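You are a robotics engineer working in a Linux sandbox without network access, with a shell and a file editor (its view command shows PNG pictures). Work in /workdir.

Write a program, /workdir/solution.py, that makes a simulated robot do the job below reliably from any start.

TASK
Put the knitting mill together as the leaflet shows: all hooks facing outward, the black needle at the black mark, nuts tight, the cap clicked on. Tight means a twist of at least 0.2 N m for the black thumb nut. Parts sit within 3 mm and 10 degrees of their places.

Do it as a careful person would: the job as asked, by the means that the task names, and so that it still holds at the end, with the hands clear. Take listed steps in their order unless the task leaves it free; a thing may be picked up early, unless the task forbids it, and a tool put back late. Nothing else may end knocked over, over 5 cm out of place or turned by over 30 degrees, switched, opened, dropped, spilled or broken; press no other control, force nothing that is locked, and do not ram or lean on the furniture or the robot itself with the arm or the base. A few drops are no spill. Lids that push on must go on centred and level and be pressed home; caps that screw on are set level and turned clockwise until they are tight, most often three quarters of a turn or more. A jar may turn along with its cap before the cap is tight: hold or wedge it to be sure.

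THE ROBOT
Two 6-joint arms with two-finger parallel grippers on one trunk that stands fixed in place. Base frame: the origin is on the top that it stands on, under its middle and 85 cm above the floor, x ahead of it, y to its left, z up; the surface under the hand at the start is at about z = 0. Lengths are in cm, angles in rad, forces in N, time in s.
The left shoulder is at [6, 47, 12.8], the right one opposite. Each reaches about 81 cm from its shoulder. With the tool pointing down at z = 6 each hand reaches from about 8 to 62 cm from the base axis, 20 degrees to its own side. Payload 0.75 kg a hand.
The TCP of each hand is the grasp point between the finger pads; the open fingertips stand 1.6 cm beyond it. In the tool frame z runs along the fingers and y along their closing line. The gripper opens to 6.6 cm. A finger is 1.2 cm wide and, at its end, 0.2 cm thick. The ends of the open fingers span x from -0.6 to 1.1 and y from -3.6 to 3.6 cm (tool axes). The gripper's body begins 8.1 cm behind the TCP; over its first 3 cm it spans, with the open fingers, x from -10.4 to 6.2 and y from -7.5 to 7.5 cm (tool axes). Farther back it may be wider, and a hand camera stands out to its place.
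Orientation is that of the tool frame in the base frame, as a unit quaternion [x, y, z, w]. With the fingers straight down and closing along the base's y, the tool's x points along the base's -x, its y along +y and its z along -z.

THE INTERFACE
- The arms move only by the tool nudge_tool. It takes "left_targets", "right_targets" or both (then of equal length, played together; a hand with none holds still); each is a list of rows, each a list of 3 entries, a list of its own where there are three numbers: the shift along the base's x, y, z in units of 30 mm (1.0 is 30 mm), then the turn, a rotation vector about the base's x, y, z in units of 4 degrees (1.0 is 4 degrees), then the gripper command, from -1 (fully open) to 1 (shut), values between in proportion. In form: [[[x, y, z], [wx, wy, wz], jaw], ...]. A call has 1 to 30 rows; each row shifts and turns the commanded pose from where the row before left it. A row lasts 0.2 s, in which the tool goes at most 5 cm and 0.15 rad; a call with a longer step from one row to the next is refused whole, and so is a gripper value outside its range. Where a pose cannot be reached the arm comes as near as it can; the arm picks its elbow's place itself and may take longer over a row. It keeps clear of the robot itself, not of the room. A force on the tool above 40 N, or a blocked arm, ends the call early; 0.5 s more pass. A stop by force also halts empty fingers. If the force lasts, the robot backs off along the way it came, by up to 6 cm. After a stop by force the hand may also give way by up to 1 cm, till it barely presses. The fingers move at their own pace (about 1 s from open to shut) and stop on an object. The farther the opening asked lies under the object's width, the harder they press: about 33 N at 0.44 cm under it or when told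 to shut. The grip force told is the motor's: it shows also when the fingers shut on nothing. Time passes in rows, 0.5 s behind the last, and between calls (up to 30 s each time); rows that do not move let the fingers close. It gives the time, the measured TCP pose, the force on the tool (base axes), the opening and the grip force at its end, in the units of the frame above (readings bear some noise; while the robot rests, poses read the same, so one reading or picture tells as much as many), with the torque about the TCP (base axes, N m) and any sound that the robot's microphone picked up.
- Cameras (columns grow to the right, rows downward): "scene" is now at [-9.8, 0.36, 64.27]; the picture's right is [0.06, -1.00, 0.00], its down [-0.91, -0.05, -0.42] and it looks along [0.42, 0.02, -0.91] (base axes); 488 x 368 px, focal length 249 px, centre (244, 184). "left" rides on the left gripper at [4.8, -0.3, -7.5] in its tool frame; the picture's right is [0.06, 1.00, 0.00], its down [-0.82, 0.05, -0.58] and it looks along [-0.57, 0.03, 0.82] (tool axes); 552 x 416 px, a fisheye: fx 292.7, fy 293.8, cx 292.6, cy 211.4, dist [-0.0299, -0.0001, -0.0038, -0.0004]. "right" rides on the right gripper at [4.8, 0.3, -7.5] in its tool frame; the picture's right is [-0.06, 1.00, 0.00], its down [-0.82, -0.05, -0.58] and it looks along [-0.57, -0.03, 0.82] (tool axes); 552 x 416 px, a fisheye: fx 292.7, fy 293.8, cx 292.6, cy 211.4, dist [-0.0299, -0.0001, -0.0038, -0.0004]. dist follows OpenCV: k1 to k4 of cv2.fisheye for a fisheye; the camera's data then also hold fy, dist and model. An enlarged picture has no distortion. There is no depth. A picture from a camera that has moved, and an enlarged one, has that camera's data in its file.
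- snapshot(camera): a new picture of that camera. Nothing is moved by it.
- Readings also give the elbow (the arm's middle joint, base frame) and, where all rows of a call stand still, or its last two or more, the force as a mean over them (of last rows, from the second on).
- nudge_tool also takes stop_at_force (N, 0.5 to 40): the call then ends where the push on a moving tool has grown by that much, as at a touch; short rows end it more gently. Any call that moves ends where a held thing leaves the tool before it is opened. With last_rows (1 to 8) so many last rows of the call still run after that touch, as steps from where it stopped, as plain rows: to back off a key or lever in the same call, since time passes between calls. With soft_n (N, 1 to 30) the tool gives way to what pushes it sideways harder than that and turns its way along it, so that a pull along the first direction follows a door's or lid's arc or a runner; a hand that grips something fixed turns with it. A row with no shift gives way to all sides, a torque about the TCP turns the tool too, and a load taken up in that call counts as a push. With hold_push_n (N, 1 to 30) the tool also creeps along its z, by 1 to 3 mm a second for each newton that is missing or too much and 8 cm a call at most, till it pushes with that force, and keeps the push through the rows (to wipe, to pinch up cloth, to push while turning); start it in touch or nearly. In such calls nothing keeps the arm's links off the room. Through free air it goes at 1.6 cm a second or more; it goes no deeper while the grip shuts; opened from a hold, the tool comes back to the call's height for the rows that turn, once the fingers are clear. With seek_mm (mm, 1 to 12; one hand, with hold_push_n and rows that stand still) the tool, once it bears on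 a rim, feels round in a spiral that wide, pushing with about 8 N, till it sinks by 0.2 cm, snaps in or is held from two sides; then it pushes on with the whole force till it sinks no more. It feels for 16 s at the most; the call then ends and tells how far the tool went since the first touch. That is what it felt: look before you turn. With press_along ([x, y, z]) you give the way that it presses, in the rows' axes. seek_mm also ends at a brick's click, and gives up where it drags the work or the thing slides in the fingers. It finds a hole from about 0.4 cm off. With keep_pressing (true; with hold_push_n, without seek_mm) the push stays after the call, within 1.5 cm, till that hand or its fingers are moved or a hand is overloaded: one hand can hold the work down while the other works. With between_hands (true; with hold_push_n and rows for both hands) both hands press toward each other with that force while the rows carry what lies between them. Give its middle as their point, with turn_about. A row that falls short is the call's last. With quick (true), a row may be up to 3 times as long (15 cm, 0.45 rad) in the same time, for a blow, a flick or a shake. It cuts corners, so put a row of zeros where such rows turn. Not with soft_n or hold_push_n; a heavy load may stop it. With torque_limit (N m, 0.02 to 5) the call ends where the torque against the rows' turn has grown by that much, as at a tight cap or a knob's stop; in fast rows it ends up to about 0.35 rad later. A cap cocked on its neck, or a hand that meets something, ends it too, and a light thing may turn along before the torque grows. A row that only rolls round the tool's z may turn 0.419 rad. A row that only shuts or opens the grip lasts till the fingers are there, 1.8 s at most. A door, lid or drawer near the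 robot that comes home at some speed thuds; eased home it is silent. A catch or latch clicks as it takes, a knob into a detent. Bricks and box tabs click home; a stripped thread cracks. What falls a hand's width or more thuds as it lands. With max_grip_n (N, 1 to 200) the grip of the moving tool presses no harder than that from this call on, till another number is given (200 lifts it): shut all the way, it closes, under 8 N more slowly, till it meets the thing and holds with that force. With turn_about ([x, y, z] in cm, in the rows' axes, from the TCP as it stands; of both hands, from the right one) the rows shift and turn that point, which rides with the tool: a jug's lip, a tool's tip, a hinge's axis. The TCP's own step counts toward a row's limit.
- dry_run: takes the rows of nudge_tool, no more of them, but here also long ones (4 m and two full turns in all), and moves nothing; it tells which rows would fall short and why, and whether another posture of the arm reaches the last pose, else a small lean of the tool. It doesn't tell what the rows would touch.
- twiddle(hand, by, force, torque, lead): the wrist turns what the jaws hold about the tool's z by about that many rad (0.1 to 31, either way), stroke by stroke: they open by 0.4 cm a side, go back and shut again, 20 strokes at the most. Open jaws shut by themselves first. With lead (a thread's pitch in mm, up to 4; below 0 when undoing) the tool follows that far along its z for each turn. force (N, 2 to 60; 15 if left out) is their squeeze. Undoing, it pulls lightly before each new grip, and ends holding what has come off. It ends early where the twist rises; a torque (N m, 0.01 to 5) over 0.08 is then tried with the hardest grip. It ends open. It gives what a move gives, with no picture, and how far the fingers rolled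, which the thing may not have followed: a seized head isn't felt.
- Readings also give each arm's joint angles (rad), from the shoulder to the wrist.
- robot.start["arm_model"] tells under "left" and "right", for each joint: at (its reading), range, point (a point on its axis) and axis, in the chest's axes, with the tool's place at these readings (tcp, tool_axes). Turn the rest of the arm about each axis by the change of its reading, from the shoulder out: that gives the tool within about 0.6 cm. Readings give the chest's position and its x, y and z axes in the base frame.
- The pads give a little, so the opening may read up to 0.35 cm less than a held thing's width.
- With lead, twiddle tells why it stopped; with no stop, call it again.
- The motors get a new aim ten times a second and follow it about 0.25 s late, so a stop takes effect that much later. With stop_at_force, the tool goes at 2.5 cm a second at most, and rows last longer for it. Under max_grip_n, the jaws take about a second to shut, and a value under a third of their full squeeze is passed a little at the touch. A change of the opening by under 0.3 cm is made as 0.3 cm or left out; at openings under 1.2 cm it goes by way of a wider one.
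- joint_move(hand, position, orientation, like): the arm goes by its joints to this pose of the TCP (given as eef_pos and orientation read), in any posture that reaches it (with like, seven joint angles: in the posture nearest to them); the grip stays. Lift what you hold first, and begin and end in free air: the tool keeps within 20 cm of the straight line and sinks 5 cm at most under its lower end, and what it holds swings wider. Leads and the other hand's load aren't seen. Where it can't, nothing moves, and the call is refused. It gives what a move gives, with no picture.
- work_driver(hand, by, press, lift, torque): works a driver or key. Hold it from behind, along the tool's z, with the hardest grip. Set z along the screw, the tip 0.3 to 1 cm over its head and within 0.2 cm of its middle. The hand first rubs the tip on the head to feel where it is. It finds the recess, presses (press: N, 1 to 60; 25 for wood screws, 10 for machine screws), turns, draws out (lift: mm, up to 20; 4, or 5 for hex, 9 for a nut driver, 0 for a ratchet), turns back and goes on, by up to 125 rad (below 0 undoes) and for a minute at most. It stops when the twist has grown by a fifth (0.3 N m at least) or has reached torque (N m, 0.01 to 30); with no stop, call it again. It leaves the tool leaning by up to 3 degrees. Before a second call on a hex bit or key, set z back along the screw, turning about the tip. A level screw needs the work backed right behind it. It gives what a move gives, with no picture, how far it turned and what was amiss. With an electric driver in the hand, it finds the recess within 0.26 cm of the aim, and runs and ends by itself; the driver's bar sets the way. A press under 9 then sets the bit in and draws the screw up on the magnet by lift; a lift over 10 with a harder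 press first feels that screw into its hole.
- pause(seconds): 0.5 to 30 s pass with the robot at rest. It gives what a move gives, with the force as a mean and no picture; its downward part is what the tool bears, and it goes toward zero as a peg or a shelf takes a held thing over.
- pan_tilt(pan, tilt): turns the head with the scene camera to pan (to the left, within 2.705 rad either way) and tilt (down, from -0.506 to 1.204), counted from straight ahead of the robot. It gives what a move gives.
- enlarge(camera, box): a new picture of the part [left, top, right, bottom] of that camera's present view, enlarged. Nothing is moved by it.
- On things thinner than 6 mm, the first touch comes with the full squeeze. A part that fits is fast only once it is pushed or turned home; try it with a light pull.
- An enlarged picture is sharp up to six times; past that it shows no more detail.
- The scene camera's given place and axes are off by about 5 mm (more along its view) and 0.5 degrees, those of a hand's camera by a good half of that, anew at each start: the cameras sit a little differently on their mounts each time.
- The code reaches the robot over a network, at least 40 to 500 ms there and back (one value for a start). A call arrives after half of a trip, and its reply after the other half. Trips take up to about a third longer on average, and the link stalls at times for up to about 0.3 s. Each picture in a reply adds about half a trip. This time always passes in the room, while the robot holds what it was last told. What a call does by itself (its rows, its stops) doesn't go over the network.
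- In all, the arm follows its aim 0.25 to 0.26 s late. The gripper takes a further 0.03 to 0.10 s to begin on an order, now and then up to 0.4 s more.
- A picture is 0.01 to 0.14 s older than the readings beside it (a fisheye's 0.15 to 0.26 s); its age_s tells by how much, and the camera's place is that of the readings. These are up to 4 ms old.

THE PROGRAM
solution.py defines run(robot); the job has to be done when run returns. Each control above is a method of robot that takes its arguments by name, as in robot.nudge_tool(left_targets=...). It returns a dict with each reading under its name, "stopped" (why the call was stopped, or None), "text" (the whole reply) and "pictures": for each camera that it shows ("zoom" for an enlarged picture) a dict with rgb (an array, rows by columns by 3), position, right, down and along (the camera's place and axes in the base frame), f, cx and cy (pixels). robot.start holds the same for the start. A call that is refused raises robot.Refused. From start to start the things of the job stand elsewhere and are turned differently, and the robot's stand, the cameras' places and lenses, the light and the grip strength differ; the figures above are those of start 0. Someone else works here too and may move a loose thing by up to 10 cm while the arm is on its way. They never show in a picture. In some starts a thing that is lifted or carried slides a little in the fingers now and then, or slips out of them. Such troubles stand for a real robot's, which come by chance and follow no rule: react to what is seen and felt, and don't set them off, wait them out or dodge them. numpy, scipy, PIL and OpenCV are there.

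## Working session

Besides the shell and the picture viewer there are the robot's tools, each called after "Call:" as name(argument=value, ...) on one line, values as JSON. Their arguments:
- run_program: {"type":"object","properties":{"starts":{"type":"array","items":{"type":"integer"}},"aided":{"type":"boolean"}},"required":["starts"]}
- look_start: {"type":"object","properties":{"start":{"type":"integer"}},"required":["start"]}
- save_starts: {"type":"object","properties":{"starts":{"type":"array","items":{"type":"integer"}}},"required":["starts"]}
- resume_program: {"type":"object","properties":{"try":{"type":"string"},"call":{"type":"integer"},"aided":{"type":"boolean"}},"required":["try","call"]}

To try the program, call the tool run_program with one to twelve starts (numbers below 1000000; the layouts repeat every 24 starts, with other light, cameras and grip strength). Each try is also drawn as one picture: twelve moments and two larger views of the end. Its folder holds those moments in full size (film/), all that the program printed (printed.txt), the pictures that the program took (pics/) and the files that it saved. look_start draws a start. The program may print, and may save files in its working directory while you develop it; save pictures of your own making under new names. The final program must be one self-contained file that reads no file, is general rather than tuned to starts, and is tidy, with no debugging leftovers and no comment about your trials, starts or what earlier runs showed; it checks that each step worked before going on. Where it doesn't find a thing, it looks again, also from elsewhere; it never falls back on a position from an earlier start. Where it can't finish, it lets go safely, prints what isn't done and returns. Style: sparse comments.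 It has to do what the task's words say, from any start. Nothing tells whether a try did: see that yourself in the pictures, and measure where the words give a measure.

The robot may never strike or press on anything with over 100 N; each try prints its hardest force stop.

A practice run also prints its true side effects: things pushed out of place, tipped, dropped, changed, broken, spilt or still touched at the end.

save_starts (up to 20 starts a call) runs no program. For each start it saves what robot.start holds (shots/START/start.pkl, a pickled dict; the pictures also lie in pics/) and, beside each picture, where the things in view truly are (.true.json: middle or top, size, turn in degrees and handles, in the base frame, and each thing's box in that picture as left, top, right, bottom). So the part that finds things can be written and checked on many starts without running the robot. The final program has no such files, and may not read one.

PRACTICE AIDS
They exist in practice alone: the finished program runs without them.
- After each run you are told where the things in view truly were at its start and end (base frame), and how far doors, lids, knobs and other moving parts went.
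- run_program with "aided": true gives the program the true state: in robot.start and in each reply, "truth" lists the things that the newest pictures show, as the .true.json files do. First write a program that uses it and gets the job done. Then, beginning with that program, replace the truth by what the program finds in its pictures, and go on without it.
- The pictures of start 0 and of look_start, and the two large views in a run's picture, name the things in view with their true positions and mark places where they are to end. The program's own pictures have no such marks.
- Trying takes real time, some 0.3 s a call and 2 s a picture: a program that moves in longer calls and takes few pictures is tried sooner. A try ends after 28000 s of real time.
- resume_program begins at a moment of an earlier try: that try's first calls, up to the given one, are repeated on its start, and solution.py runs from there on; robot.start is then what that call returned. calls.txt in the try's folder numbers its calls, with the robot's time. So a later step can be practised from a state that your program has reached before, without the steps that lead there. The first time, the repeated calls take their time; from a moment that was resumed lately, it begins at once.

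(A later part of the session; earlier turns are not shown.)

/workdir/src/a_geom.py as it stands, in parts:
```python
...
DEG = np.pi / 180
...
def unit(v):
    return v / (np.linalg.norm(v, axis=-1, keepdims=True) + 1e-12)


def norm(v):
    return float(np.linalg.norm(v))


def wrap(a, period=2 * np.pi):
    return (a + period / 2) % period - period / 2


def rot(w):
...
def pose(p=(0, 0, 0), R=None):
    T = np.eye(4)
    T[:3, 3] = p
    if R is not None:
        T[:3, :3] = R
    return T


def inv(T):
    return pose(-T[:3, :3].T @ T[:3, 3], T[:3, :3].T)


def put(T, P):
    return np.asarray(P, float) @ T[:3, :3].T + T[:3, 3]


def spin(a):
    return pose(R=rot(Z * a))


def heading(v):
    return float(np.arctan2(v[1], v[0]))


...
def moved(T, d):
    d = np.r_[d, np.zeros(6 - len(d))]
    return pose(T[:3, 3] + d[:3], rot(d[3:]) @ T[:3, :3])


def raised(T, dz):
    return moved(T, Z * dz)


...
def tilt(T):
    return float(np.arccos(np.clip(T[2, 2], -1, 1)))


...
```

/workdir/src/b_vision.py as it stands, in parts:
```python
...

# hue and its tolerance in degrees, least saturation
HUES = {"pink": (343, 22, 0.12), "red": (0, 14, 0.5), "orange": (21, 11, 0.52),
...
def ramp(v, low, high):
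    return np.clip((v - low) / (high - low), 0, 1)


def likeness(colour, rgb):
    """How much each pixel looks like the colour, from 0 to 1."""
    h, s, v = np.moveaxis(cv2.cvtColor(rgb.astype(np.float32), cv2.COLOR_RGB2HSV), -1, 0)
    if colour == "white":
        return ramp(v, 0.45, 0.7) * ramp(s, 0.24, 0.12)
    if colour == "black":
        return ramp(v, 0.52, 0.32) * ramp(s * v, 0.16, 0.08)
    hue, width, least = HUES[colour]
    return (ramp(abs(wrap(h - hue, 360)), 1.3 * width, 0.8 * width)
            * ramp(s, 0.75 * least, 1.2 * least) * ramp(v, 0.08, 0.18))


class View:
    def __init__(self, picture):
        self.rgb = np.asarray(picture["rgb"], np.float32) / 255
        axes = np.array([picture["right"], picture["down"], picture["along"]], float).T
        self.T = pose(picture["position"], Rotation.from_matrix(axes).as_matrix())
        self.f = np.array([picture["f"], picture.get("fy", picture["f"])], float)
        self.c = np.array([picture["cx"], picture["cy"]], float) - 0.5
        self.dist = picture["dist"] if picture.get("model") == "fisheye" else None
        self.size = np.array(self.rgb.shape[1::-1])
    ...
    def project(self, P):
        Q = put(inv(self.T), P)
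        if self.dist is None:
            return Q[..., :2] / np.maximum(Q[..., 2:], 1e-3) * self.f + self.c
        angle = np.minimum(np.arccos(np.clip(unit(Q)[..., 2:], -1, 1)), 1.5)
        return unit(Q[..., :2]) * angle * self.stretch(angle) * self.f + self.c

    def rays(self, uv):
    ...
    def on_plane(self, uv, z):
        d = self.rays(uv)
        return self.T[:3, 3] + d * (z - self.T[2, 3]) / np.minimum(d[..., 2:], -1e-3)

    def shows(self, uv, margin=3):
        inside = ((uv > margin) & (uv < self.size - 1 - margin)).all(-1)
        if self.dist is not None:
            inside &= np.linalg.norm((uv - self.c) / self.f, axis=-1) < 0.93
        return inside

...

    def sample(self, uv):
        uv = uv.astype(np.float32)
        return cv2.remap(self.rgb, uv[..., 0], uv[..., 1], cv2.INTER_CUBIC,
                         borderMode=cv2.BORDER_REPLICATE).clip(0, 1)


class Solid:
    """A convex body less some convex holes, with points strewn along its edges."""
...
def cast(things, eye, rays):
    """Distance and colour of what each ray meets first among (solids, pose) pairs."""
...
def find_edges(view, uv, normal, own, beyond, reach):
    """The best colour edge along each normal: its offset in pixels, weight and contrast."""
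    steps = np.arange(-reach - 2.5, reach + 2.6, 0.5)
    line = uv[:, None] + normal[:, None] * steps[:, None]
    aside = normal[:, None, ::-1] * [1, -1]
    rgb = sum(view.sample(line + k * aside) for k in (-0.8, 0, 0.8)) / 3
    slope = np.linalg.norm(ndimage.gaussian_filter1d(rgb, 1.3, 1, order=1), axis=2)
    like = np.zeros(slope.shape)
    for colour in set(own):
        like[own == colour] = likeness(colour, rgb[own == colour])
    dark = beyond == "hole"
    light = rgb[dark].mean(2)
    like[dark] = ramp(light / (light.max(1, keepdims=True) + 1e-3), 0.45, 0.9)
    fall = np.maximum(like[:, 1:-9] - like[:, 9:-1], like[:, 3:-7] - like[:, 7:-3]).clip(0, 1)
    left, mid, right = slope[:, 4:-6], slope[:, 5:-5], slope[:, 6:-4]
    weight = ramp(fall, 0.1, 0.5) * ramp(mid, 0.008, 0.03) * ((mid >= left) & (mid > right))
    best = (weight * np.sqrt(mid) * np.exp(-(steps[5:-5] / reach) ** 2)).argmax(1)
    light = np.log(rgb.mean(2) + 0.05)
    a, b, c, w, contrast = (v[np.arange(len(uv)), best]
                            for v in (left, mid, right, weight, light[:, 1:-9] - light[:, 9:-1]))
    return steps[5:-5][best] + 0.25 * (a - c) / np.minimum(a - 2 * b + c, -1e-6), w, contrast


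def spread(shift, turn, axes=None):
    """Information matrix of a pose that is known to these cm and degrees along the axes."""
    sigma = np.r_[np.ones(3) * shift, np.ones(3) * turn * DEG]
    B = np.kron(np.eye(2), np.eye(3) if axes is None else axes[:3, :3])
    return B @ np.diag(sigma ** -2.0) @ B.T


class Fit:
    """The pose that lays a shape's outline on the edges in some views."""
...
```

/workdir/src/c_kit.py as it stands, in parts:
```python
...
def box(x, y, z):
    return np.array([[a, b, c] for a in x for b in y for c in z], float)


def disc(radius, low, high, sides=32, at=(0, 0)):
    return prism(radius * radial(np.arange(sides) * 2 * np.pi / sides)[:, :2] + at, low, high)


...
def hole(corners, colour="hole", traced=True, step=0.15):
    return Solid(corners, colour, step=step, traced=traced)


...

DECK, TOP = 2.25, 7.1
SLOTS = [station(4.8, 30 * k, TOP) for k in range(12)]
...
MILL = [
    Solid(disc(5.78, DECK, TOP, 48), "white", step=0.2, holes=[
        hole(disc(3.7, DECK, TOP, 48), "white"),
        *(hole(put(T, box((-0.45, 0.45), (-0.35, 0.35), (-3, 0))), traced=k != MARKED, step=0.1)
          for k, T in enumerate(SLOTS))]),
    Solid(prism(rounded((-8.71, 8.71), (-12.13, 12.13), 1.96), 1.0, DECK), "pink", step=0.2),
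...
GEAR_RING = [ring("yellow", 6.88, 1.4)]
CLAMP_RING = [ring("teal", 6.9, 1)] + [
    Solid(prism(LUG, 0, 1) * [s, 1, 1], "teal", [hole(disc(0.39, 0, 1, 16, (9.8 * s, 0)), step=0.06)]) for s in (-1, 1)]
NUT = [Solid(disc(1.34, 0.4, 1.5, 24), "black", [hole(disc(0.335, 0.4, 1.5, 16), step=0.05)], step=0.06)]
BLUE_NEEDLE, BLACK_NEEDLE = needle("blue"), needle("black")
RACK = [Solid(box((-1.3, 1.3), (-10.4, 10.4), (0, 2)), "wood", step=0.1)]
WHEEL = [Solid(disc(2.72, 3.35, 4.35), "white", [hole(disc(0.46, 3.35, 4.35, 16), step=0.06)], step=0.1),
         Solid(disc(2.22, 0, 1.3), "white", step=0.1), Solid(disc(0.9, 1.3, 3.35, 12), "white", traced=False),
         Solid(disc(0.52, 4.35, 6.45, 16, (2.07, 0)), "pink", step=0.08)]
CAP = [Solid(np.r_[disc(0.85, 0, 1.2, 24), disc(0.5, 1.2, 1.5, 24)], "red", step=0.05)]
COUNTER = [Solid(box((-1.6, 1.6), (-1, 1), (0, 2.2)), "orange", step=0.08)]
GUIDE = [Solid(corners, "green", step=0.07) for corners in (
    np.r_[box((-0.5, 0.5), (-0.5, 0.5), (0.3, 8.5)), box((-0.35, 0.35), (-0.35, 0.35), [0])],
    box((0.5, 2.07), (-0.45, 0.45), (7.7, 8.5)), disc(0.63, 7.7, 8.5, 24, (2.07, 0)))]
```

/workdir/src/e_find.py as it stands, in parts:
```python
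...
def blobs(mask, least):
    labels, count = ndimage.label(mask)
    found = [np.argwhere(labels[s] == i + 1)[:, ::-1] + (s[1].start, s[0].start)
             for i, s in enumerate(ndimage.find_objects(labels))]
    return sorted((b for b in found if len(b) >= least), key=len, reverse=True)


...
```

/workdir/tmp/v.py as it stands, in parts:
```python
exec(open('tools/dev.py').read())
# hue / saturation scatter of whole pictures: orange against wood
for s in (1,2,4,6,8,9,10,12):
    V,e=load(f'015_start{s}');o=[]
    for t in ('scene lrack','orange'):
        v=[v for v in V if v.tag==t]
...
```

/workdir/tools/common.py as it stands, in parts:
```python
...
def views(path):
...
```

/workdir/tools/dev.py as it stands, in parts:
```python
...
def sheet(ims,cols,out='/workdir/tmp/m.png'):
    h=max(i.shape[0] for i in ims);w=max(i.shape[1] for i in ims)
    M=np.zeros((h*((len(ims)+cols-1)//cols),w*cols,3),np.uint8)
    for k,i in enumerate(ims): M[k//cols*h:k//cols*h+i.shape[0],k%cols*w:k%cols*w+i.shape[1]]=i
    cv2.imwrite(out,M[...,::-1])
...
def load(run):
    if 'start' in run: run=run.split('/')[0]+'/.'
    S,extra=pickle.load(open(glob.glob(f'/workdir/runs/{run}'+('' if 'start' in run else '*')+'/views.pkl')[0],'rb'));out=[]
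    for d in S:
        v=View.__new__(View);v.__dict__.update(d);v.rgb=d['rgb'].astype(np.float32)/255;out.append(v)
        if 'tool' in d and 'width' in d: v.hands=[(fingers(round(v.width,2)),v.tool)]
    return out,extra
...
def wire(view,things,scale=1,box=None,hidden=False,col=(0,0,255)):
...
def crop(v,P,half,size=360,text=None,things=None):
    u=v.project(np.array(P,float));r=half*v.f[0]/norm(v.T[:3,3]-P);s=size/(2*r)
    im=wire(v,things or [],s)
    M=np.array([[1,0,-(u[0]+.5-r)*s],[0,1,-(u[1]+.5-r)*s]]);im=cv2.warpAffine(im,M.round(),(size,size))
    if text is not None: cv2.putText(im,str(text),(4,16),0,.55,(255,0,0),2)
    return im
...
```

View /workdir/tmp/m.png

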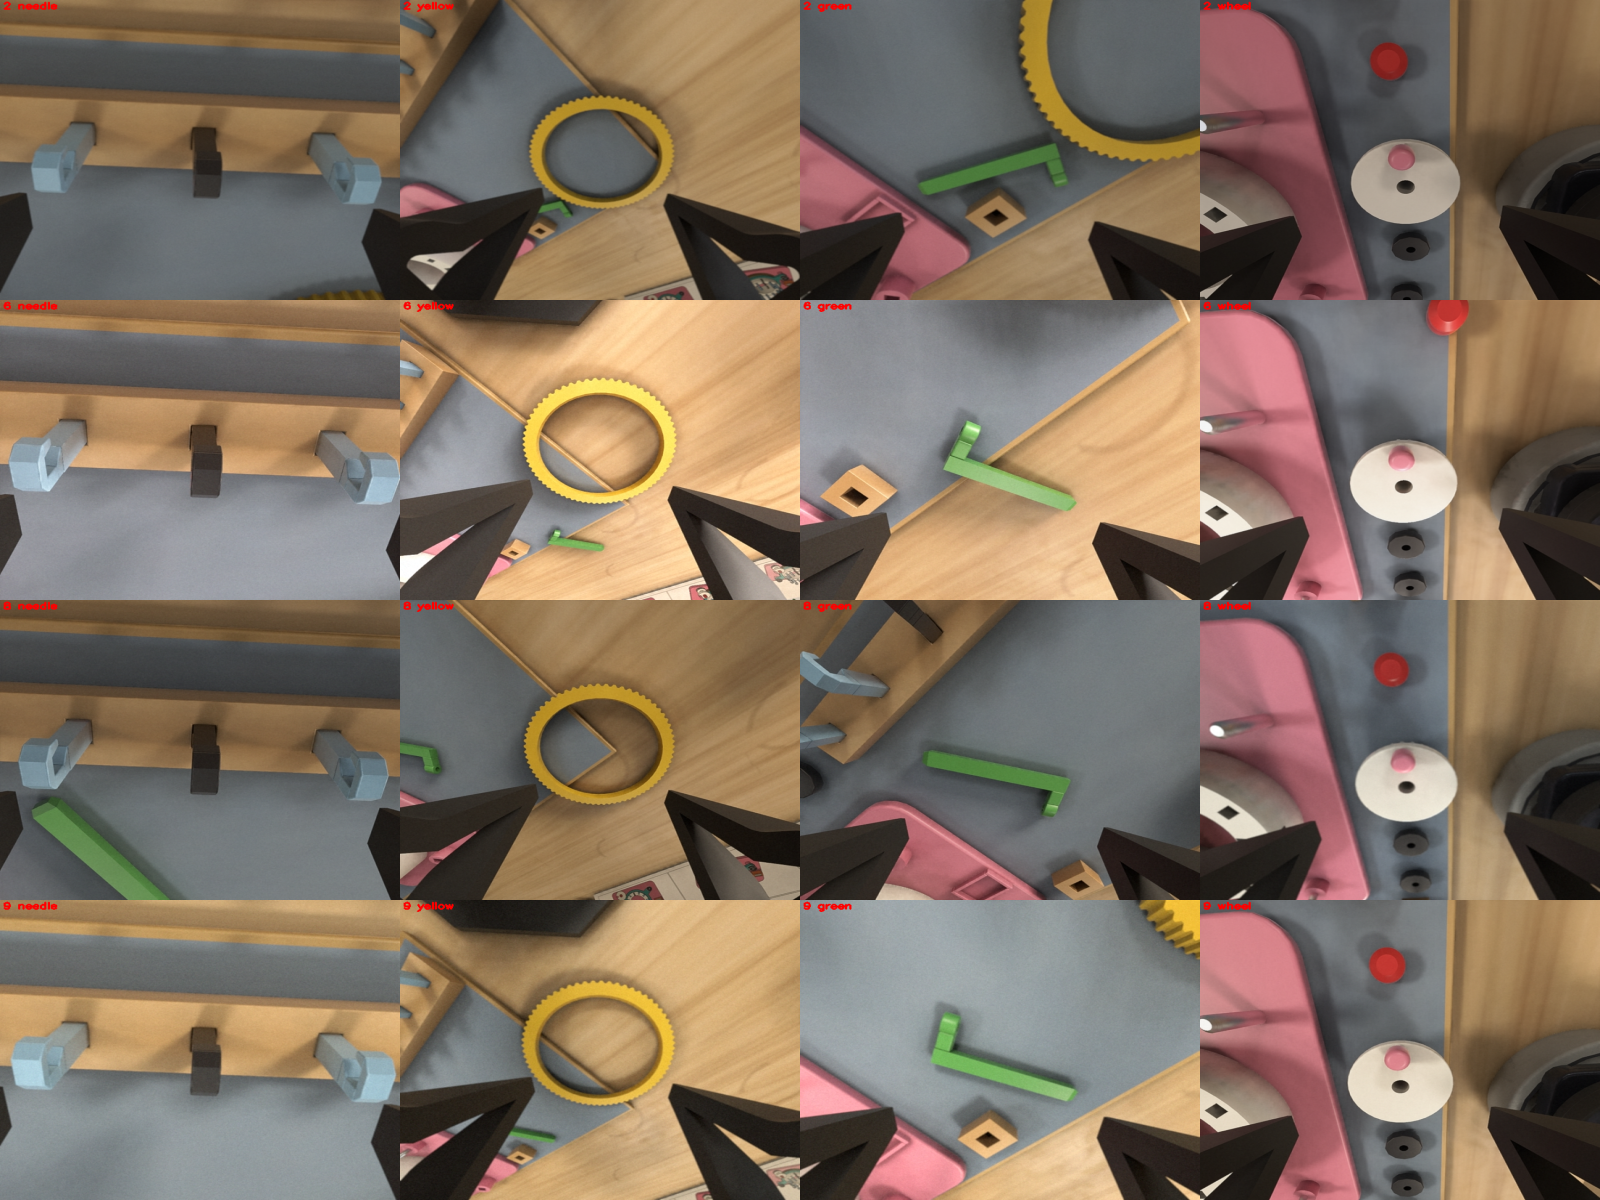

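```bash
cd /workdir && python3 - <<'E'
s=open('src/b_vision.py').read()
a=s.index('# hue and its');b=s.index('BLOOM =')
s=s[:a]+'''# hue and its tolerance in degrees, the saturations where the colour begins and is sure, their change with hue
HUES = {"pink": (343, 22, 0.09, 0.15, 0), "red": (0, 14, 0.45, 0.62, 0), "orange": (22, 12, 0.55, 0.66, 0.015),
        "yellow": (48, 17, 0.37, 0.52, -0.02), "green": (108, 34, 0.17, 0.27, 0), "teal": (173, 19, 0.23, 0.36, 0),
        "blue": (207, 28, 0.07, 0.11, 0), "wood": (32, 12, 0.15, 0.24, 0)}
'''+s[b:]
a=s.index('def likeness');b=s.index('class View')
s=s[:a]+'''def likeness(colour, rgb, around=0.62):
    """How much each pixel looks like the colour, from 0 to 1, amid things as bright as around."""
    h, s, v = np.moveaxis(cv2.cvtColor(rgb.astype(np.float32), cv2.COLOR_RGB2HSV), -1, 0)
    if colour == "white":
        return ramp(v, 0.4, 0.65) * ramp(s, 0.3, 0.16)
    if colour == "black":
        return ramp(v / around, 0.8, 0.56) * ramp(s * v, 0.16, 0.08)
    hue, width, faint, sure, slope = HUES[colour]
    off = wrap(h - hue, 360)
    return ramp(abs(off), 1.3 * width, 0.8 * width) * ramp(s - slope * off, faint, sure) * ramp(v, 0.08, 0.18)


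'''+s[b:]
s=s.replace('''        like[own == colour] = likeness(colour, rgb[own == colour])
''','''        like[own == colour] = likeness(colour, rgb[own == colour], rgb[own == colour].max((1, 2))[:, None] + 0.01)
''')
s=s.replace('''    def sample(self, uv):''','''    def scale(self, P):
        """Pixels to the cm at a point."""
        return self.f[0] / norm(P - self.T[:3, 3])

    def mask(self, colour):
        rgb = cv2.GaussianBlur(self.rgb, (0, 0), 0.7)
        if colour == "white":
            return ramp(rgb.min(2) / np.percentile(rgb.min(2), 99.5), 0.74, 0.88) * likeness(colour, rgb)
        if colour != "black":
            return likeness(colour, rgb)
        grey = ramp(np.ptp(rgb, axis=2) / (rgb.max(2) + 0.02), 0.36, 0.26) * (rgb.min(2) < 0.8)
        reach = 2.5 * self.f[0] / self.T[2, 3]
        weight = grey * rgb.max(2) ** 2 + 1e-3
        around = ndimage.uniform_filter(weight * rgb.max(2), 2 * reach) / ndimage.uniform_filter(weight, 2 * reach)
        return likeness(colour, rgb, np.maximum(around, 0.3))

    def sample(self, uv):''')
open('src/b_vision.py','w').write(s)

s=open('src/e_find.py').read()
s+='''class Patch:
    """A square of a view, thinned out, on which poses of a part are tried."""

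    def __init__(self, view, part, middle, others):
        half = 1.25 * part.radius * view.scale(middle)
        steps = np.linspace(-half, half, 64)
        uv = (view.project(middle) + np.stack(np.meshgrid(steps, steps), -1)).reshape(-1, 2)
        self.view, self.part, self.uv = view, part, uv[view.shows(uv, 0)]
        self.eye, self.rays = view.T[:3, 3], view.rays(self.uv)
        self.behind, known = cast(view.hands + list(others), self.eye, self.rays)
        x, y = self.uv.round().astype(int).T
        self.open = {colour: known != colour for colour in part.colours}
        self.seen = {colour: view.mask(colour)[y, x] * self.open[colour] for colour in part.colours}

    def drawn(self, T):
        depth, colours = cast([(self.part.shape, T)], self.eye, self.rays)
        return {c: (colours == c) & (depth < self.behind) & self.open[c] for c in self.seen}

    def overlap(self, T):
        drawn = self.drawn(T)
        shared = sum(self.seen[c] @ drawn[c] for c in drawn)
        return shared / (sum(self.seen[c].sum() + drawn[c].sum() for c in drawn) - shared + 1)

    def cover(self, T):
        drawn = self.drawn(T)
        return sum(self.seen[c] @ drawn[c] for c in drawn) / (sum(d.sum() for d in drawn.values()) + 1)

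    def centred(self, T, uv):
        drawn = self.drawn(T)[self.part.colours[0]]
        if not drawn.any():
            return T
        z = put(T, self.part.middle)[2]
        return moved(T, self.view.on_plane(uv, z) - self.view.on_plane(self.uv[drawn].mean(0), z))


def candidates(view, part, others):
    """Blobs of the part's colour and about its size within the work area: their places and middle pixels."""
    found = []
    for blob in blobs(ndimage.binary_closing(view.mask(part.colours[0]) > 0.5, iterations=2), 5)[:40]:
        blob = blob[::len(blob) // 600 + 1]
        blob = blob[cast(view.hands + list(others), view.T[:3, 3], view.rays(blob))[1] != part.colours[0]]
        if len(blob) > 3:
            P = view.on_plane(blob, BOARD + part.middle[2] / 2)
            (x, y), radius = cv2.minEnclosingCircle(P[:, :2].astype(np.float32))
            if 0.3 < radius / part.radius < 1.7 and -8 < x < 55 and abs(y) < 55:
                found.append((abs(np.log(radius / part.radius / 0.85)), np.array([x, y, P[0, 2]]), blob.mean(0)))
    return [f[1:] for f in sorted(found, key=lambda f: f[0])]


def match(view, part, place, uv, others):
    """The resting pose of the part that best explains a blob, and how well it does so."""
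    patch, tried = Patch(view, part, place, others), []
    for rest in part.rests:
        period = part.period if rest[2, 2] > 0.9 else 360
        for yaw in np.arange(0, max(period, 1), 12):
            T = spin(yaw * DEG) @ rest
            T = moved(T, view.on_plane(uv, put(T, part.middle)[2]) - put(T, part.middle))
            T = patch.centred(patch.centred(T, uv), uv)
            tried.append((patch.overlap(T), T))
    tried.sort(key=lambda t: -t[0])
    reach = max(3, 0.3 * view.scale(place))
    for _, T in tried[:3]:
        fit = Fit([view], part.shape, T, part.resting(T), others, reaches=(2 * reach, reach, 3, 2))
        tried.append((patch.overlap(fit.T) + 0.1 * fit.share, fit.T))
    return max(tried, key=lambda t: t[0])


def spot_racks(view):
    """Rough poses of the wooden bars that lie on the board in a view."""
    steps = np.arange(-55, 55, 0.25)
    ground = np.stack(np.meshgrid(steps, steps, [BOARD + 2], indexing="ij"), -1)[:, :, 0]
    wood = likeness("wood", view.sample(view.project(ground)))
    best, turn = np.zeros(wood.shape), np.zeros(wood.shape)
    u, v = np.meshgrid(*[np.arange(-44, 45) * 0.25] * 2, indexing="ij")
    for angle in np.arange(-90, 90, 3) * DEG:
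        across, along = u * np.cos(angle) + v * np.sin(angle), abs(v * np.cos(angle) - u * np.sin(angle))
        bar, left, right = (cv2.filter2D(wood, -1, k / k.sum()) for k in (
            (abs(across - middle) < half) & (along < 10.4) for middle, half in ((0, 1.2), (-2.6, 0.6), (2.6, 0.6))))
        score = bar - np.maximum(left, right)
        turn[score > best] = angle
        best = np.maximum(best, score)
    peaks = np.argwhere((best == ndimage.maximum_filter(best, 61)) & (best > 0.35))
    return [pose(ground[i, j] - 2 * Z, rot(Z * turn[i, j])) for i, j in sorted(peaks, key=lambda p: -best[tuple(p)])[:4]]


'''
open('src/e_find.py','w').write(s)

s=open('src/c_kit.py').read()
s=s.replace('DECK, TOP = 2.25, 7.1','BOARD, DECK, TOP = 0.9, 2.25, 7.1')
s=s.replace('''COUNTER = [Solid(box((-1.6, 1.6), (-1, 1), (0, 2.2)), "orange", step=0.08)]''','''COUNTER = [Solid(box((-1.6, 1.6), (-1, 1), (0, 2.2)), "orange", step=0.08),
           Solid(box((-1.15, 1.15), (-0.6, 0.6), (2.1, 2.21)), "label", traced=False)]''')
s+='''class Part:
    """A kind of loose part: its looks, the turn after which it looks the same, and the ways it may lie."""

    def __init__(self, name, shape, colours, period, lying=()):
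        self.name, self.shape, self.colours, self.period = name, shape, colours.split(), period
        self.corners = np.concatenate([s.corners for s in shape])
        self.middle = (self.corners.min(0) + self.corners.max(0)) / 2
        self.radius = np.linalg.norm(self.corners - self.middle, axis=1).max()
        turns = [pose(R=rot(w * 90 * DEG)) for w in (0 * Z, *lying)]
        self.rests = [raised(T, BOARD - put(T, self.corners)[:, 2].min()) for T in turns]

    def resting(self, T):
        """What is known of a pose on the table before looking closely."""
        return spread([1, 1, 0.5], [3, 3, 10 if self.period or T[2, 2] < 0.9 else 0.1])


YELLOW = Part("yellow gear ring", GEAR_RING, "yellow", 0)
TEAL = Part("teal clamp ring", CLAMP_RING, "teal", 180)
THUMB_NUT = Part("black thumb nut", NUT, "black", 0)
BLACK = Part("black needle", BLACK_NEEDLE, "black", 360, (X, -X))
BLUE = Part("blue needle", BLUE_NEEDLE, "blue", 360, (X, -X))
CRANK = Part("white crank wheel", WHEEL, "white pink", 360)
RED = Part("red cap", CAP, "red", 0)
ORANGE = Part("orange row counter", COUNTER, "orange", 180)
GREEN = Part("green yarn guide", GUIDE, "green", 360, (X, -X))


'''
open('src/c_kit.py','w').write(s)
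E
cat > tmp/det.py <<'E'
exec(open('tools/dev.py').read())
import time
ims=[]
for s in map(int,sys.argv[1:]):
    V,e=load(f'015_start{s}');W={v.tag:v for v in V};mill=e['mill'];oth=[(MILL,mill)];off=inv(mill@pose([-24,0,0]))
    print('start',s,'racks',[(put(off,T[:3,3])[:2].round(1).tolist(),round(heading(T[:3,0])/DEG)) for T in spot_racks(W['wide'])])
    for part,tags in ((YELLOW,('scene yellow','yellow')),(TEAL,('scene teal','teal')),(THUMB_NUT,('scene nuts','nuts')),(CRANK,('scene wheel','wheel')),(RED,('scene red','red')),(ORANGE,('scene orange','orange')),(GREEN,('scene green','green'))):
        line='%-8s wide %s'%(part.name.split()[-1],[put(off,p)[:2].round().astype(int).tolist() for p,_ in candidates(W['wide'],part,oth)][:5])
        for t in tags:
            if t not in W: continue
            v=W[t];t0=time.time();res=[match(v,part,p,uv,oth) for p,uv in candidates(v,part,oth)[:3]];res.sort(key=lambda r:-r[0])
            line+=' | '+' '.join('%.2f %s'%(sc,np.r_[put(off@T,part.middle).round(1),round(heading(T[:3,0])/DEG),round(tilt(T)/DEG)].tolist()) for sc,T in res if sc>.3).replace(', ',',')
            if res: ims.append(crop(v,put(res[0][1],part.middle),part.radius*1.3,130,None,[(part.shape,res[0][1])]))
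            else: ims.append(np.zeros((130,130,3),np.uint8))
        print(line)
sheet(ims,14)
E
time python3 tmp/det.py 1 2 6 8
```

```text
start 1 racks [([10.7, 22.3], 0), ([10.6, -22.2], 0), ([-3.1, -54.3], -90), ([-8.1, 55.4], -87)]
ring     wide [[30, 35]] | 0.99 [29.6,35.3,1.5,0.0,6.0] | 0.94 [29.7,35.5,1.2,0.0,6.0]
ring     wide [[25, -24], [47, -48]] | 0.98 [25.0,-24.1,1.2,130.0,1.0] | 0.96 [24.8,-24.0,1.4,130.0,1.0]
nut      wide [[11, 4], [15, 4], [11, 9], [13, 23], [21, 0]] | 0.88 [11.4,9.3,1.0,0.0,1.0] 0.80 [11.3,4.0,1.1,0.0,2.0] | 0.93 [11.1,9.2,1.6,0.0,4.0] 0.89 [11.1,3.9,1.5,0.0,1.0]
wheel    wide [[12, -3], [27, 0]] | 0.86 [11.1,-2.8,3.6,-85.0,4.0] | 0.91 [10.9,-2.8,4.0,-90.0,1.0]
cap      wide [[11, -10]] | 0.94 [11.2,-9.4,1.4,0.0,1.0] | 0.92 [11.1,-9.4,1.7,0.0,1.0]
counter  wide [[0, 20]] | 0.81 [0.2,20.5,1.4,4.0,3.0] | 0.96 [0.3,20.7,1.2,-176.0,2.0]
guide    wide [[36, 14]] | 0.91 [35.6,14.7,1.7,151.0,88.0] | 1.00 [36.2,14.9,1.0,153.0,92.0]
start 2 racks [([10.9, 21.8], 0), ([11.0, -21.9], 0), ([-9.0, 54.7], -90), ([54.6, -55.3], -24)]
ring     wide [[28, 29]] | 0.98 [27.1,29.2,1.8,0.0,1.0] | 0.68 [27.3,29.5,1.2,0.0,9.0]
ring     wide [[25, -24]] | 0.98 [25.0,-24.1,1.2,130.0,1.0] | 0.94 [24.7,-24.1,1.3,130.0,1.0] 0.31 [39.7,-48.5,1.4,11.0,0.0]
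nut      wide [[12, 11], [11, 4], [13, 23], [-1, 3], [14, 0]] | 0.56 [11.6,10.8,1.5,0.0,0.0] 0.55 [16.1,-5.1,1.5,0.0,0.0] | 0.78 [11.0,3.9,1.5,0.0,0.0] 0.75 [11.9,10.4,1.6,0.0,1.0]
wheel    wide [[12, -3], [27, 0]] | 0.63 [11.1,-2.8,3.5,-83.0,5.0] | 0.89 [10.9,-2.8,4.0,-89.0,1.0]
cap      wide [[11, -9]] | 1.01 [11.2,-9.4,1.5,0.0,2.0] | 0.94 [11.1,-9.4,1.8,0.0,1.0]
counter  wide [[3, 25]] | 1.00 [3.7,25.1,1.4,109.0,3.0] | 0.94 [3.9,25.5,1.5,107.0,4.0]
guide    wide [[27, 17], [51, -51]] | 1.01 [28.4,17.2,1.5,-21.0,89.0] | 0.97 [28.5,17.2,1.4,-21.0,91.0]
start 6 racks [([10.8, 21.8], 0), ([10.9, -22.2], 0), ([53.6, 34.9], 0), ([53.6, -5.4], 0)]
ring     wide [[25, 37], [37, 23]] | 0.98 [25.2,36.5,1.5,0.0,6.0] | 0.89 [25.3,36.8,1.3,0.0,3.0]
ring     wide [[25, -25], [37, -48]] | 0.96 [24.9,-24.2,1.4,130.0,1.0] | 0.92 [24.8,-24.0,1.3,130.0,1.0] 0.39 [41.0,-48.4,1.4,128.0,1.0]
nut      wide [[11, 9], [14, -7], [-2, 3], [11, 4], [11, -38]] | 0.71 [11.3,4.0,1.1,0.0,1.0] | 0.90 [11.1,9.1,1.5,0.0,1.0] 0.89 [11.1,3.8,1.5,0.0,1.0]
wheel    wide [[12, -3], [22, 12], [36, -1], [17, 12]] | 0.87 [11.0,-2.8,3.9,-86.0,3.0] | 0.88 [10.9,-2.7,4.0,-90.0,0.0]
cap      wide [[8, -12]] | 0.95 [8.4,-11.6,1.6,0.0,1.0] | 0.92 [8.4,-11.5,1.7,0.0,1.0]
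counter  wide [[8, -12], [2, 27]] | 0.89 [2.5,29.0,1.2,81.0,5.0] | 0.96 [2.6,29.2,1.1,81.0,1.0]
guide    wide [[34, 23], [36, -51]] | 0.99 [35.1,23.6,1.6,112.0,82.0] | 1.03 [35.5,23.8,1.1,113.0,82.0]
start 8 racks [([10.7, 22.0], 0), ([10.7, -22.2], 0), ([44.1, -54.6], -90), ([-2.7, -54.4], -90)]
ring     wide [[33, 33]] | 0.97 [32.8,32.3,1.7,0.0,5.0] | 0.93 [32.9,32.8,1.3,0.0,6.0]
ring     wide [[25, -24], [48, -48]] | 0.96 [25.0,-24.2,1.2,130.0,1.0] | 0.91 [24.7,-24.0,1.4,130.0,2.0] 0.35 [40.3,-48.3,1.5,87.0,1.0]
nut      wide [[11, 4], [11, 9], [28, 27], [13, 23], [15, 9]] | 0.86 [11.5,9.3,0.8,0.0,0.0] | 0.91 [11.1,9.1,1.6,0.0,1.0] 0.84 [11.1,3.8,1.5,0.0,1.0]
wheel    wide [[12, -3], [27, 1]] | 0.80 [11.1,-2.8,3.7,-85.0,4.0] | 0.92 [10.9,-2.7,4.0,-89.0,1.0]
cap      wide [[11, -9]] | 0.94 [11.2,-9.4,1.4,0.0,2.0] | 0.90 [11.2,-9.4,1.7,0.0,1.0]
counter  wide [[2, 29]] | 0.94 [2.4,30.5,0.8,94.0,4.0] | 1.00 [2.2,30.4,1.1,94.0,1.0]
guide    wide [[36, -44], [18, 17], [35, -51], [43, -41], [50, -41]] | 0.97 [19.2,17.4,1.4,-56.0,89.0] | 1.01 [19.2,17.4,1.4,-56.0,90.0]
real	0m24.551s
user	0m24.133s
sys	0m0.254s
```

View /workdir/tmp/m.png

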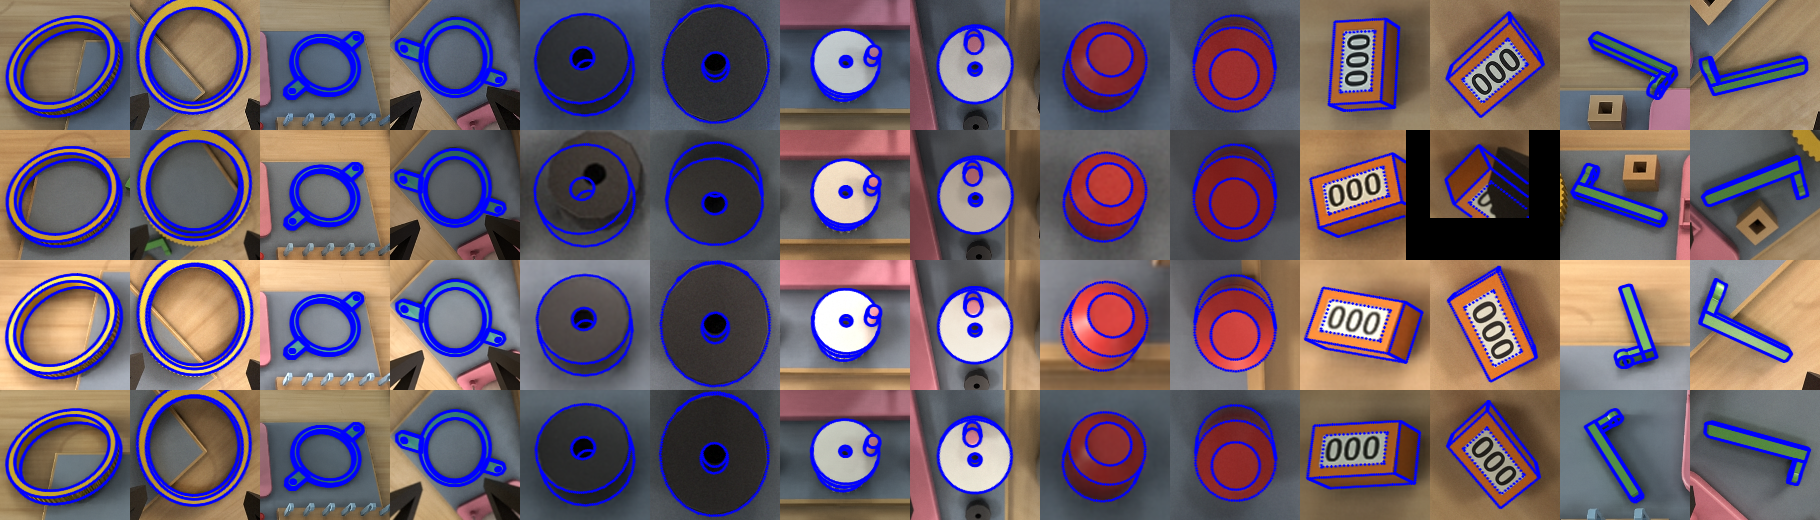

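```bash
cd /workdir && python3 - <<'E'
s=open('src/e_find.py').read()
a=s.index('def candidates');
s=s[:a]+'''def candidates(view, part, others):
    """Rough poses, the likeliest first, from blobs of the part's colour and size within the work area."""
    found = []
    for blob in blobs(ndimage.binary_closing(view.mask(part.colours[0]) > 0.5, iterations=2), 5)[:40]:
        blob = blob[::len(blob) // 600 + 1]
        blob = blob[cast(view.hands + others, view.T[:3, 3], view.rays(blob))[1] != part.colours[0]]
        if len(blob) < 4:
            continue
        P = view.on_plane(blob, BOARD + 1)
        (x, y), radius = cv2.minEnclosingCircle(P[:, :2].astype(np.float32))
        if not (0.3 < radius / part.radius < 1.7 and -8 < x < 55 and abs(y) < 55):
            continue
        patch, uv, tried = Patch(view, part, np.array([x, y, BOARD + 1]), others), blob.mean(0), []
        for rest in part.rests:
            for yaw in np.arange(0, max(part.period if rest[2, 2] > 0.9 else 360, 1), 12):
                T = spin(yaw * DEG) @ rest
                T = moved(T, view.on_plane(uv, put(T, part.middle)[2]) - put(T, part.middle))
                T = patch.centred(patch.centred(T, uv), uv)
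                tried.append((patch.overlap(T), T))
        tried.sort(key=lambda t: -t[0])
        found.append((tried[0][0], [T for _, T in tried[:3]]))
    return [poses for score, poses in sorted(found, key=lambda f: -f[0]) if score > 0.2]


def best_fit(views, part, starts, prior, others, guess=None):
    """The fit, from any of the starts, that agrees best with the edges and colours; it gets a score."""
    middle = put(starts[0], part.middle)
    patch = Patch(views[0], part, middle, others)
    reach = np.clip(0.25 * views[0].scale(middle), 4, 12)
    fits = [Fit(views, part.shape, T if guess is None else guess, prior, others,
                (1.5 * reach, reach, 0.5 * reach + 1, 2.5, 2), T) for T in starts]
    for fit in fits:
        fit.score = 0.6 * patch.overlap(fit.T) + 0.4 * min(1, fit.share / 0.75)
    return max(fits, key=lambda fit: fit.score)


GRID = np.arange(-55, 55, 0.25)


def from_above(view, z):
    """Points of a level plane and their colours."""
    ground = np.stack(np.meshgrid(GRID, GRID, [z], indexing="ij"), -1)[:, :, 0]
    return ground, view.sample(view.project(ground))


def spot_board(view, mill):
    """The grey board that the mill stands on."""
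    ground, rgb = from_above(view, BOARD)
    ground = ground[::2, ::2]
    grey = (rgb[..., 0] < 1.15 * rgb[..., 2])[::2, ::2] & (likeness("teal", rgb[::2, ::2]) < 0.5)
    eye = view.T[:3, 3]
    hidden = np.isfinite(cast([(MILL, mill)], eye, unit(ground.reshape(-1, 3) - eye))[0]).reshape(grey.shape)
    labels = ndimage.label(ndimage.binary_opening(grey & ~ndimage.binary_dilation(hidden), iterations=2))[0]
    near = labels[ndimage.binary_dilation(hidden, iterations=5)]
    P = put(inv(mill), ground[np.isin(labels, near[near > 0]) | (hidden & (near.max() == 0))])
    low, high = np.percentile(P, (0.2, 99.8), axis=0) + [[-0.6], [0.6]]
    return [Solid(box((low[0], high[0]), (low[1], high[1]), (0, BOARD)), "board", step=0.3, traced=False)]


def spot_block(view, board, mill):
    """The pose of the wooden block, known by its dark hole, or None."""
    ground, rgb = from_above(view, BOARD + 2)
    wood, light = likeness("wood", rgb), rgb.max(2)
    rim = np.pad(np.zeros((7, 7)), 1, constant_values=1 / 32)
    score = cv2.filter2D(wood, -1, rim) * (1 - cv2.blur(light, (3, 3)) / cv2.filter2D(light, -1, rim))
    score *= board[0].depth(put(inv(mill), ground - 2.1 * Z)) > 0
    return pose(ground.reshape(-1, 3)[score.argmax()] - 2 * Z, mill[:3, :3]) if score.max() > 0.25 else None


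def spot_racks(view, board, mill):
    """Rough poses of the wooden bars that lie on the board."""
    ground, rgb = from_above(view, BOARD + 2)
    wood = likeness("wood", rgb)
    best, turn = np.zeros(wood.shape), np.zeros(wood.shape)
    u, v = np.meshgrid(*[np.arange(-50, 51) * 0.25] * 2, indexing="ij")
    for angle in np.arange(-90, 90, 3) * DEG:
        across, along = u * np.cos(angle) + v * np.sin(angle), abs(v * np.cos(angle) - u * np.sin(angle))
        bar, left, right, ends = (cv2.filter2D(wood, -1, k / k.sum()) for k in (
            *((abs(across - middle) < half) & (along < 10.4) for middle, half in ((0, 1.2), (-2.6, 0.6), (2.6, 0.6))),
            (abs(across) < 1.2) & (abs(along - 11) < 0.6)))
        score = bar - np.maximum(left, right) - 0.3 * ends
        turn[score > best] = angle
        best = np.maximum(best, score)
    best *= board[0].depth(put(inv(mill), ground - 2.1 * Z)) > 0
    peaks = np.argwhere((best == ndimage.maximum_filter(best, 61)) & (best > 0.2))
    return [pose(ground[i, j] - 2 * Z, rot(Z * turn[i, j])) for i, j in peaks]


'''
open('src/e_find.py','w').write(s)
E
cat > tmp/det.py <<'E'
exec(open('tools/dev.py').read())
ims=[]
for s in (1,2,4,6,8,9,10,12):
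    V,e=load(f'015_start{s}');W={v.tag:v for v in V};mill=e['mill'];off=inv(mill@pose([-24,0,0]));w=W['wide']
    board=spot_board(w,mill);blk=spot_block(w,board,mill)
    print('start',s,'board',board[0].corners.min(0)+[24,0,0],board[0].corners.max(0)+[24,0,0],'block',None if blk is None else put(off,blk[:3,3]),'racks',[(put(off,T[:3,3])[:2].round(1).tolist(),round(heading(T[:3,0])/DEG)) for T in spot_racks(w,board,mill)])
    if s in (2,6,8,9) :
        v=W['green'];B=[Solid(box((-1.2,1.2),(-1.2,1.2),(0,2)),'wood',[hole(box((-.55,.55),(-.55,.55),(0,2)))],step=.08)]
        f=Fit([v],B,blk,spread([.5,.5,.3],[.1,.1,3]),reaches=(20,12,6,3));print(f.share,put(off,f.T[:3,3]))
        ims.append(crop(v,f.T[:3,3]+Z,3,300,None,[(B,f.T),(board,mill)]))
sheet(ims,4)
E
time python3 tmp/det.py
```

```text
start 1 board [  7.663 -34.325   0.   ] [33.942 33.877  0.9  ] block [30.245 15.809  0.9  ] racks [([10.6, -21.7], 0), ([10.7, 21.5], 0)]
start 2 board [  7.976 -33.795   0.   ] [33.606 33.421  0.9  ] block [30.373 15.771  0.9  ] racks [([10.9, 21.8], 0), ([11.0, -21.9], 0), ([28.3, -4.5], 0)]
0.37837947848271036 [29.874 16.263  2.223]
start 4 board [  7.656 -33.747   0.   ] [33.82  33.985  0.9  ] block [30.39  15.812  0.9  ] racks [([10.7, 21.7], 0), ([10.9, -21.8], 0)]
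start 6 board [  8.236 -34.003   0.   ] [33.951 33.696  0.9  ] block [11.329 21.593  0.9  ] racks [([10.9, -21.9], 0), ([10.8, 22.1], 0), ([33.6, 10.4], 0), ([33.8, -5.6], 9), ([33.8, 32.9], -3)]
0.0 [11.329 21.593  0.9  ]
start 8 board [  7.716 -34.121   0.   ] [34.018 33.598  0.9  ] block [30.394 15.934  0.9  ] racks [([10.7, 21.8], 0), ([10.7, -22.0], 0)]
0.3677924293502524 [29.33 16.24  2.  ]
start 9 board [  8.11  -33.884   0.   ] [33.786 33.823  0.9  ] block [30.515 15.692  0.9  ] racks [([10.8, 22.0], 0), ([10.9, -22.0], 0), ([28.2, -5.8], 0), ([28.2, -5.6], 0), ([28.2, -5.3], 0), ([28.2, -5.1], 0), ([28.2, -4.8], 0), ([28.2, -4.6], 0), ([28.2, -4.3], 0), ([28.2, -4.1], 0), ([28.2, -3.8], 0), ([28.2, -3.6], 0), ([28.2, -3.3], 0), ([28.2, -3.1], 0), ([28.2, -2.8], 0), ([28.2, -2.6], 0), ([28.2, -2.3], 0), ([28.2, -2.1], 0), ([28.2, -1.8], 0), ([28.2, -1.6], 0), ([28.2, -1.3], 0), ([28.2, -1.1], 0), ([28.7, 6.9], 0)]
0.3952561799206551 [29.876 16.333  2.056]
start 10 board [  7.768 -34.255   0.   ] [33.807 33.965  0.9  ] block [30.281 15.834  0.9  ] racks [([10.7, -21.9], 0), ([10.8, 21.9], 0)]
start 12 board [  7.998 -34.158   0.   ] [33.835 33.513  0.9  ] block [11.286 21.365  0.9  ] racks [([11.0, -21.9], 0), ([11.0, 21.9], 0), ([28.2, -3.5], 3), ([28.6, 7.0], 0)]
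real	0m14.701s
user	0m14.277s
sys	0m0.300s
```

View /workdir/tmp/m.png

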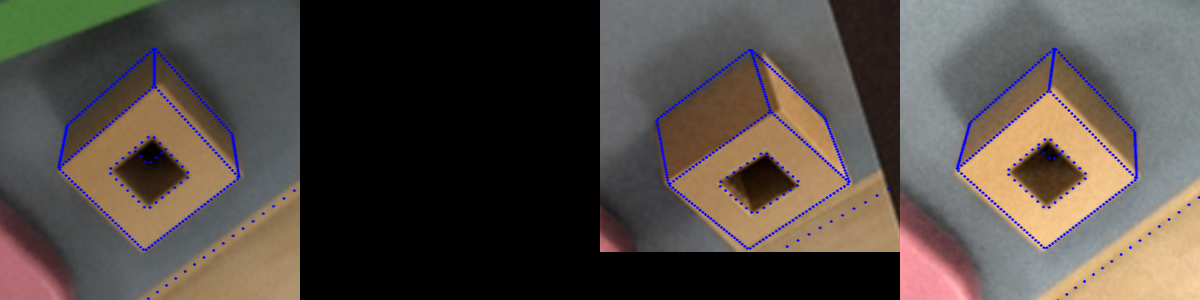

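```bash
cd /workdir && python3 - <<'E'
s=open('src/e_find.py').read()
a=s.index('def spot_block');
s=s[:a]+'''def spot_holders(view, board, mill):
    """Rough poses of the wooden racks on the board, and of the wooden block with its dark hole."""
    ground, rgb = from_above(view, BOARD + 2)
    wood, light = likeness("wood", rgb), rgb.max(2)
    local = put(inv(mill), ground - 2.1 * Z)
    free = (board[0].depth(local) > 1) & (MILL[1].depth(local + 0.5 * Z) < -1)
    best, turn = np.zeros(wood.shape), np.zeros(wood.shape)
    u, v = np.meshgrid(*[np.arange(-42, 43) * 0.25] * 2, indexing="ij")
    for angle in np.arange(-90, 90, 3) * DEG:
        across, along = u * np.cos(angle) + v * np.sin(angle), v * np.cos(angle) - u * np.sin(angle)
        kernels = ((abs(across - at) < half) & (abs(along) < 10.4) for at, half in ((0, 1.2), (-2.6, 0.6), (2.6, 0.6)))
        bar, left, right = (cv2.filter2D(wood, -1, k / k.sum()) for k in kernels)
        score = (bar - np.maximum(left, right)) * free
        turn[score > best] = angle
        best = np.maximum(best, score)
    racks = []
    while best.max() > 0.3 and len(racks) < 3:
        at = np.unravel_index(best.argmax(), best.shape)
        racks.append(pose(ground[at] - 2 * Z, rot(Z * turn[at])))
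        free &= (abs(put(inv(racks[-1]), ground))[..., :2] > [4, 13]).any(-1)
        best *= free
    rim = np.pad(np.zeros((7, 7)), 1, constant_values=1 / 32)
    score = free * cv2.filter2D(wood, -1, rim) * (1 - cv2.blur(light, (3, 3)) / cv2.filter2D(light + 0.01, -1, rim))
    return racks, pose(ground.reshape(-1, 3)[score.argmax()] - 2 * Z, mill[:3, :3]) if score.max() > 0.2 else None


def read_rack(view, guess):
    """A rack's exact pose with the needles that stand in it."""
    wood, dark = view.mask("wood").astype(np.float32), view.mask("black").astype(np.float32)

    def mean(mask, T, x, y, z):
        uv = view.project(put(T, box(x, y, z))).astype(np.float32)
        return cv2.remap(mask, uv[None, :, 0], uv[None, :, 1], cv2.INTER_LINEAR).mean()

    def taken(T):
        shank = (-0.2, 0.2), (-0.1, 0.1), (2.2, 2.6, 3)
        return [mean(wood, T @ pose([0, y + 1.8 * np.sign(-y), 0]), *shank) - mean(wood, T @ pose([0, y, 0]), *shank)
                for y in RACK_HOLES]

    rack = max((guess @ pose([0, y, 0]) for y in np.arange(-1.8, 1.8, 0.1)), key=lambda T: sum(taken(T)))
    shape = RACK + [Solid(box((-0.4, 0.4), (y - 0.3, y + 0.3), (2, 5)), "blue", step=0.08) for y in RACK_HOLES]
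    fit = Fit([view], shape, rack, spread([0.5, 0.5, 0.03], [0.1, 0.1, 2]), reaches=(7, 4, 2.5, 2))
    needles = []
    for y, contrast in zip(RACK_HOLES, taken(fit.T)):
        T = fit.T @ pose([0, y, 0])
        part = BLACK if mean(dark, T, (-0.2, 0.2), (-0.1, 0.1), (3, 4, 5)) > 0.5 else BLUE
        if contrast > 0.3:
            needles.append((part, T))
    return fit, needles


'''
open('src/e_find.py','w').write(s)
s=open('src/c_kit.py').read()
s=s.replace('''WHEEL = [''','''RACK_HOLES = np.arange(-9, 9.1, 3.6)
BLOCK = [Solid(box((-1.3, 1.3), (-1.3, 1.3), (0, 2)), "wood", step=0.1)]
WHEEL = [''')
s=s.replace('disc(1.34, 0.4, 1.5, 24)','disc(1.315, 0.4, 1.5, 24)')
open('src/c_kit.py','w').write(s)
E
cat > tmp/det.py <<'E'
exec(open('tools/dev.py').read())
ims=[]
for s in (1,2,4,6,8,9,10,12):
    V,e=load(f'015_start{s}');W={v.tag:v for v in V};mill=e['mill'];off=inv(mill@pose([-24,0,0]));w=W['wide']
    board=spot_board(w,mill);racks,blk=spot_holders(w,board,mill)
    print('start',s,'block',None if blk is None else put(off,blk[:3,3])[:2],end=' ')
    for T in racks:
        v=W['scene lrack' if T[1,3]>0 else 'scene rrack'];f,N=read_rack(v,T)
        print('| %.2f'%f.share,put(off,f.T[:3,3])[:2].round(2),'%.1f'%(heading((off@f.T)[:3,0])/DEG),''.join(p.name[2] for p,_ in N),end=' ')
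        if s in(2,6,8): ims.append(wire(v,[(RACK,f.T)]+[(p.shape,T@spin(np.pi)) for p,T in N],1.5,(0,120,488,240)))
    print()
sheet(ims,2)
E
time python3 tmp/det.py
```

```text
start 1 block None 
start 2 block None 
start 4 block None 
start 6 block None 
start 8 block None 
start 9 block None 
start 10 block None 
start 12 block None Traceback (most recent call last):
  File "/workdir/tmp/det.py", line 12, in <module>
    sheet(ims,2)
    ~~~~~^^^^^^^
  File "<string>", line 20, in sheet
ValueError: max() iterable argument is empty

real	0m21.799s
user	0m21.258s
sys	0m0.520s
```

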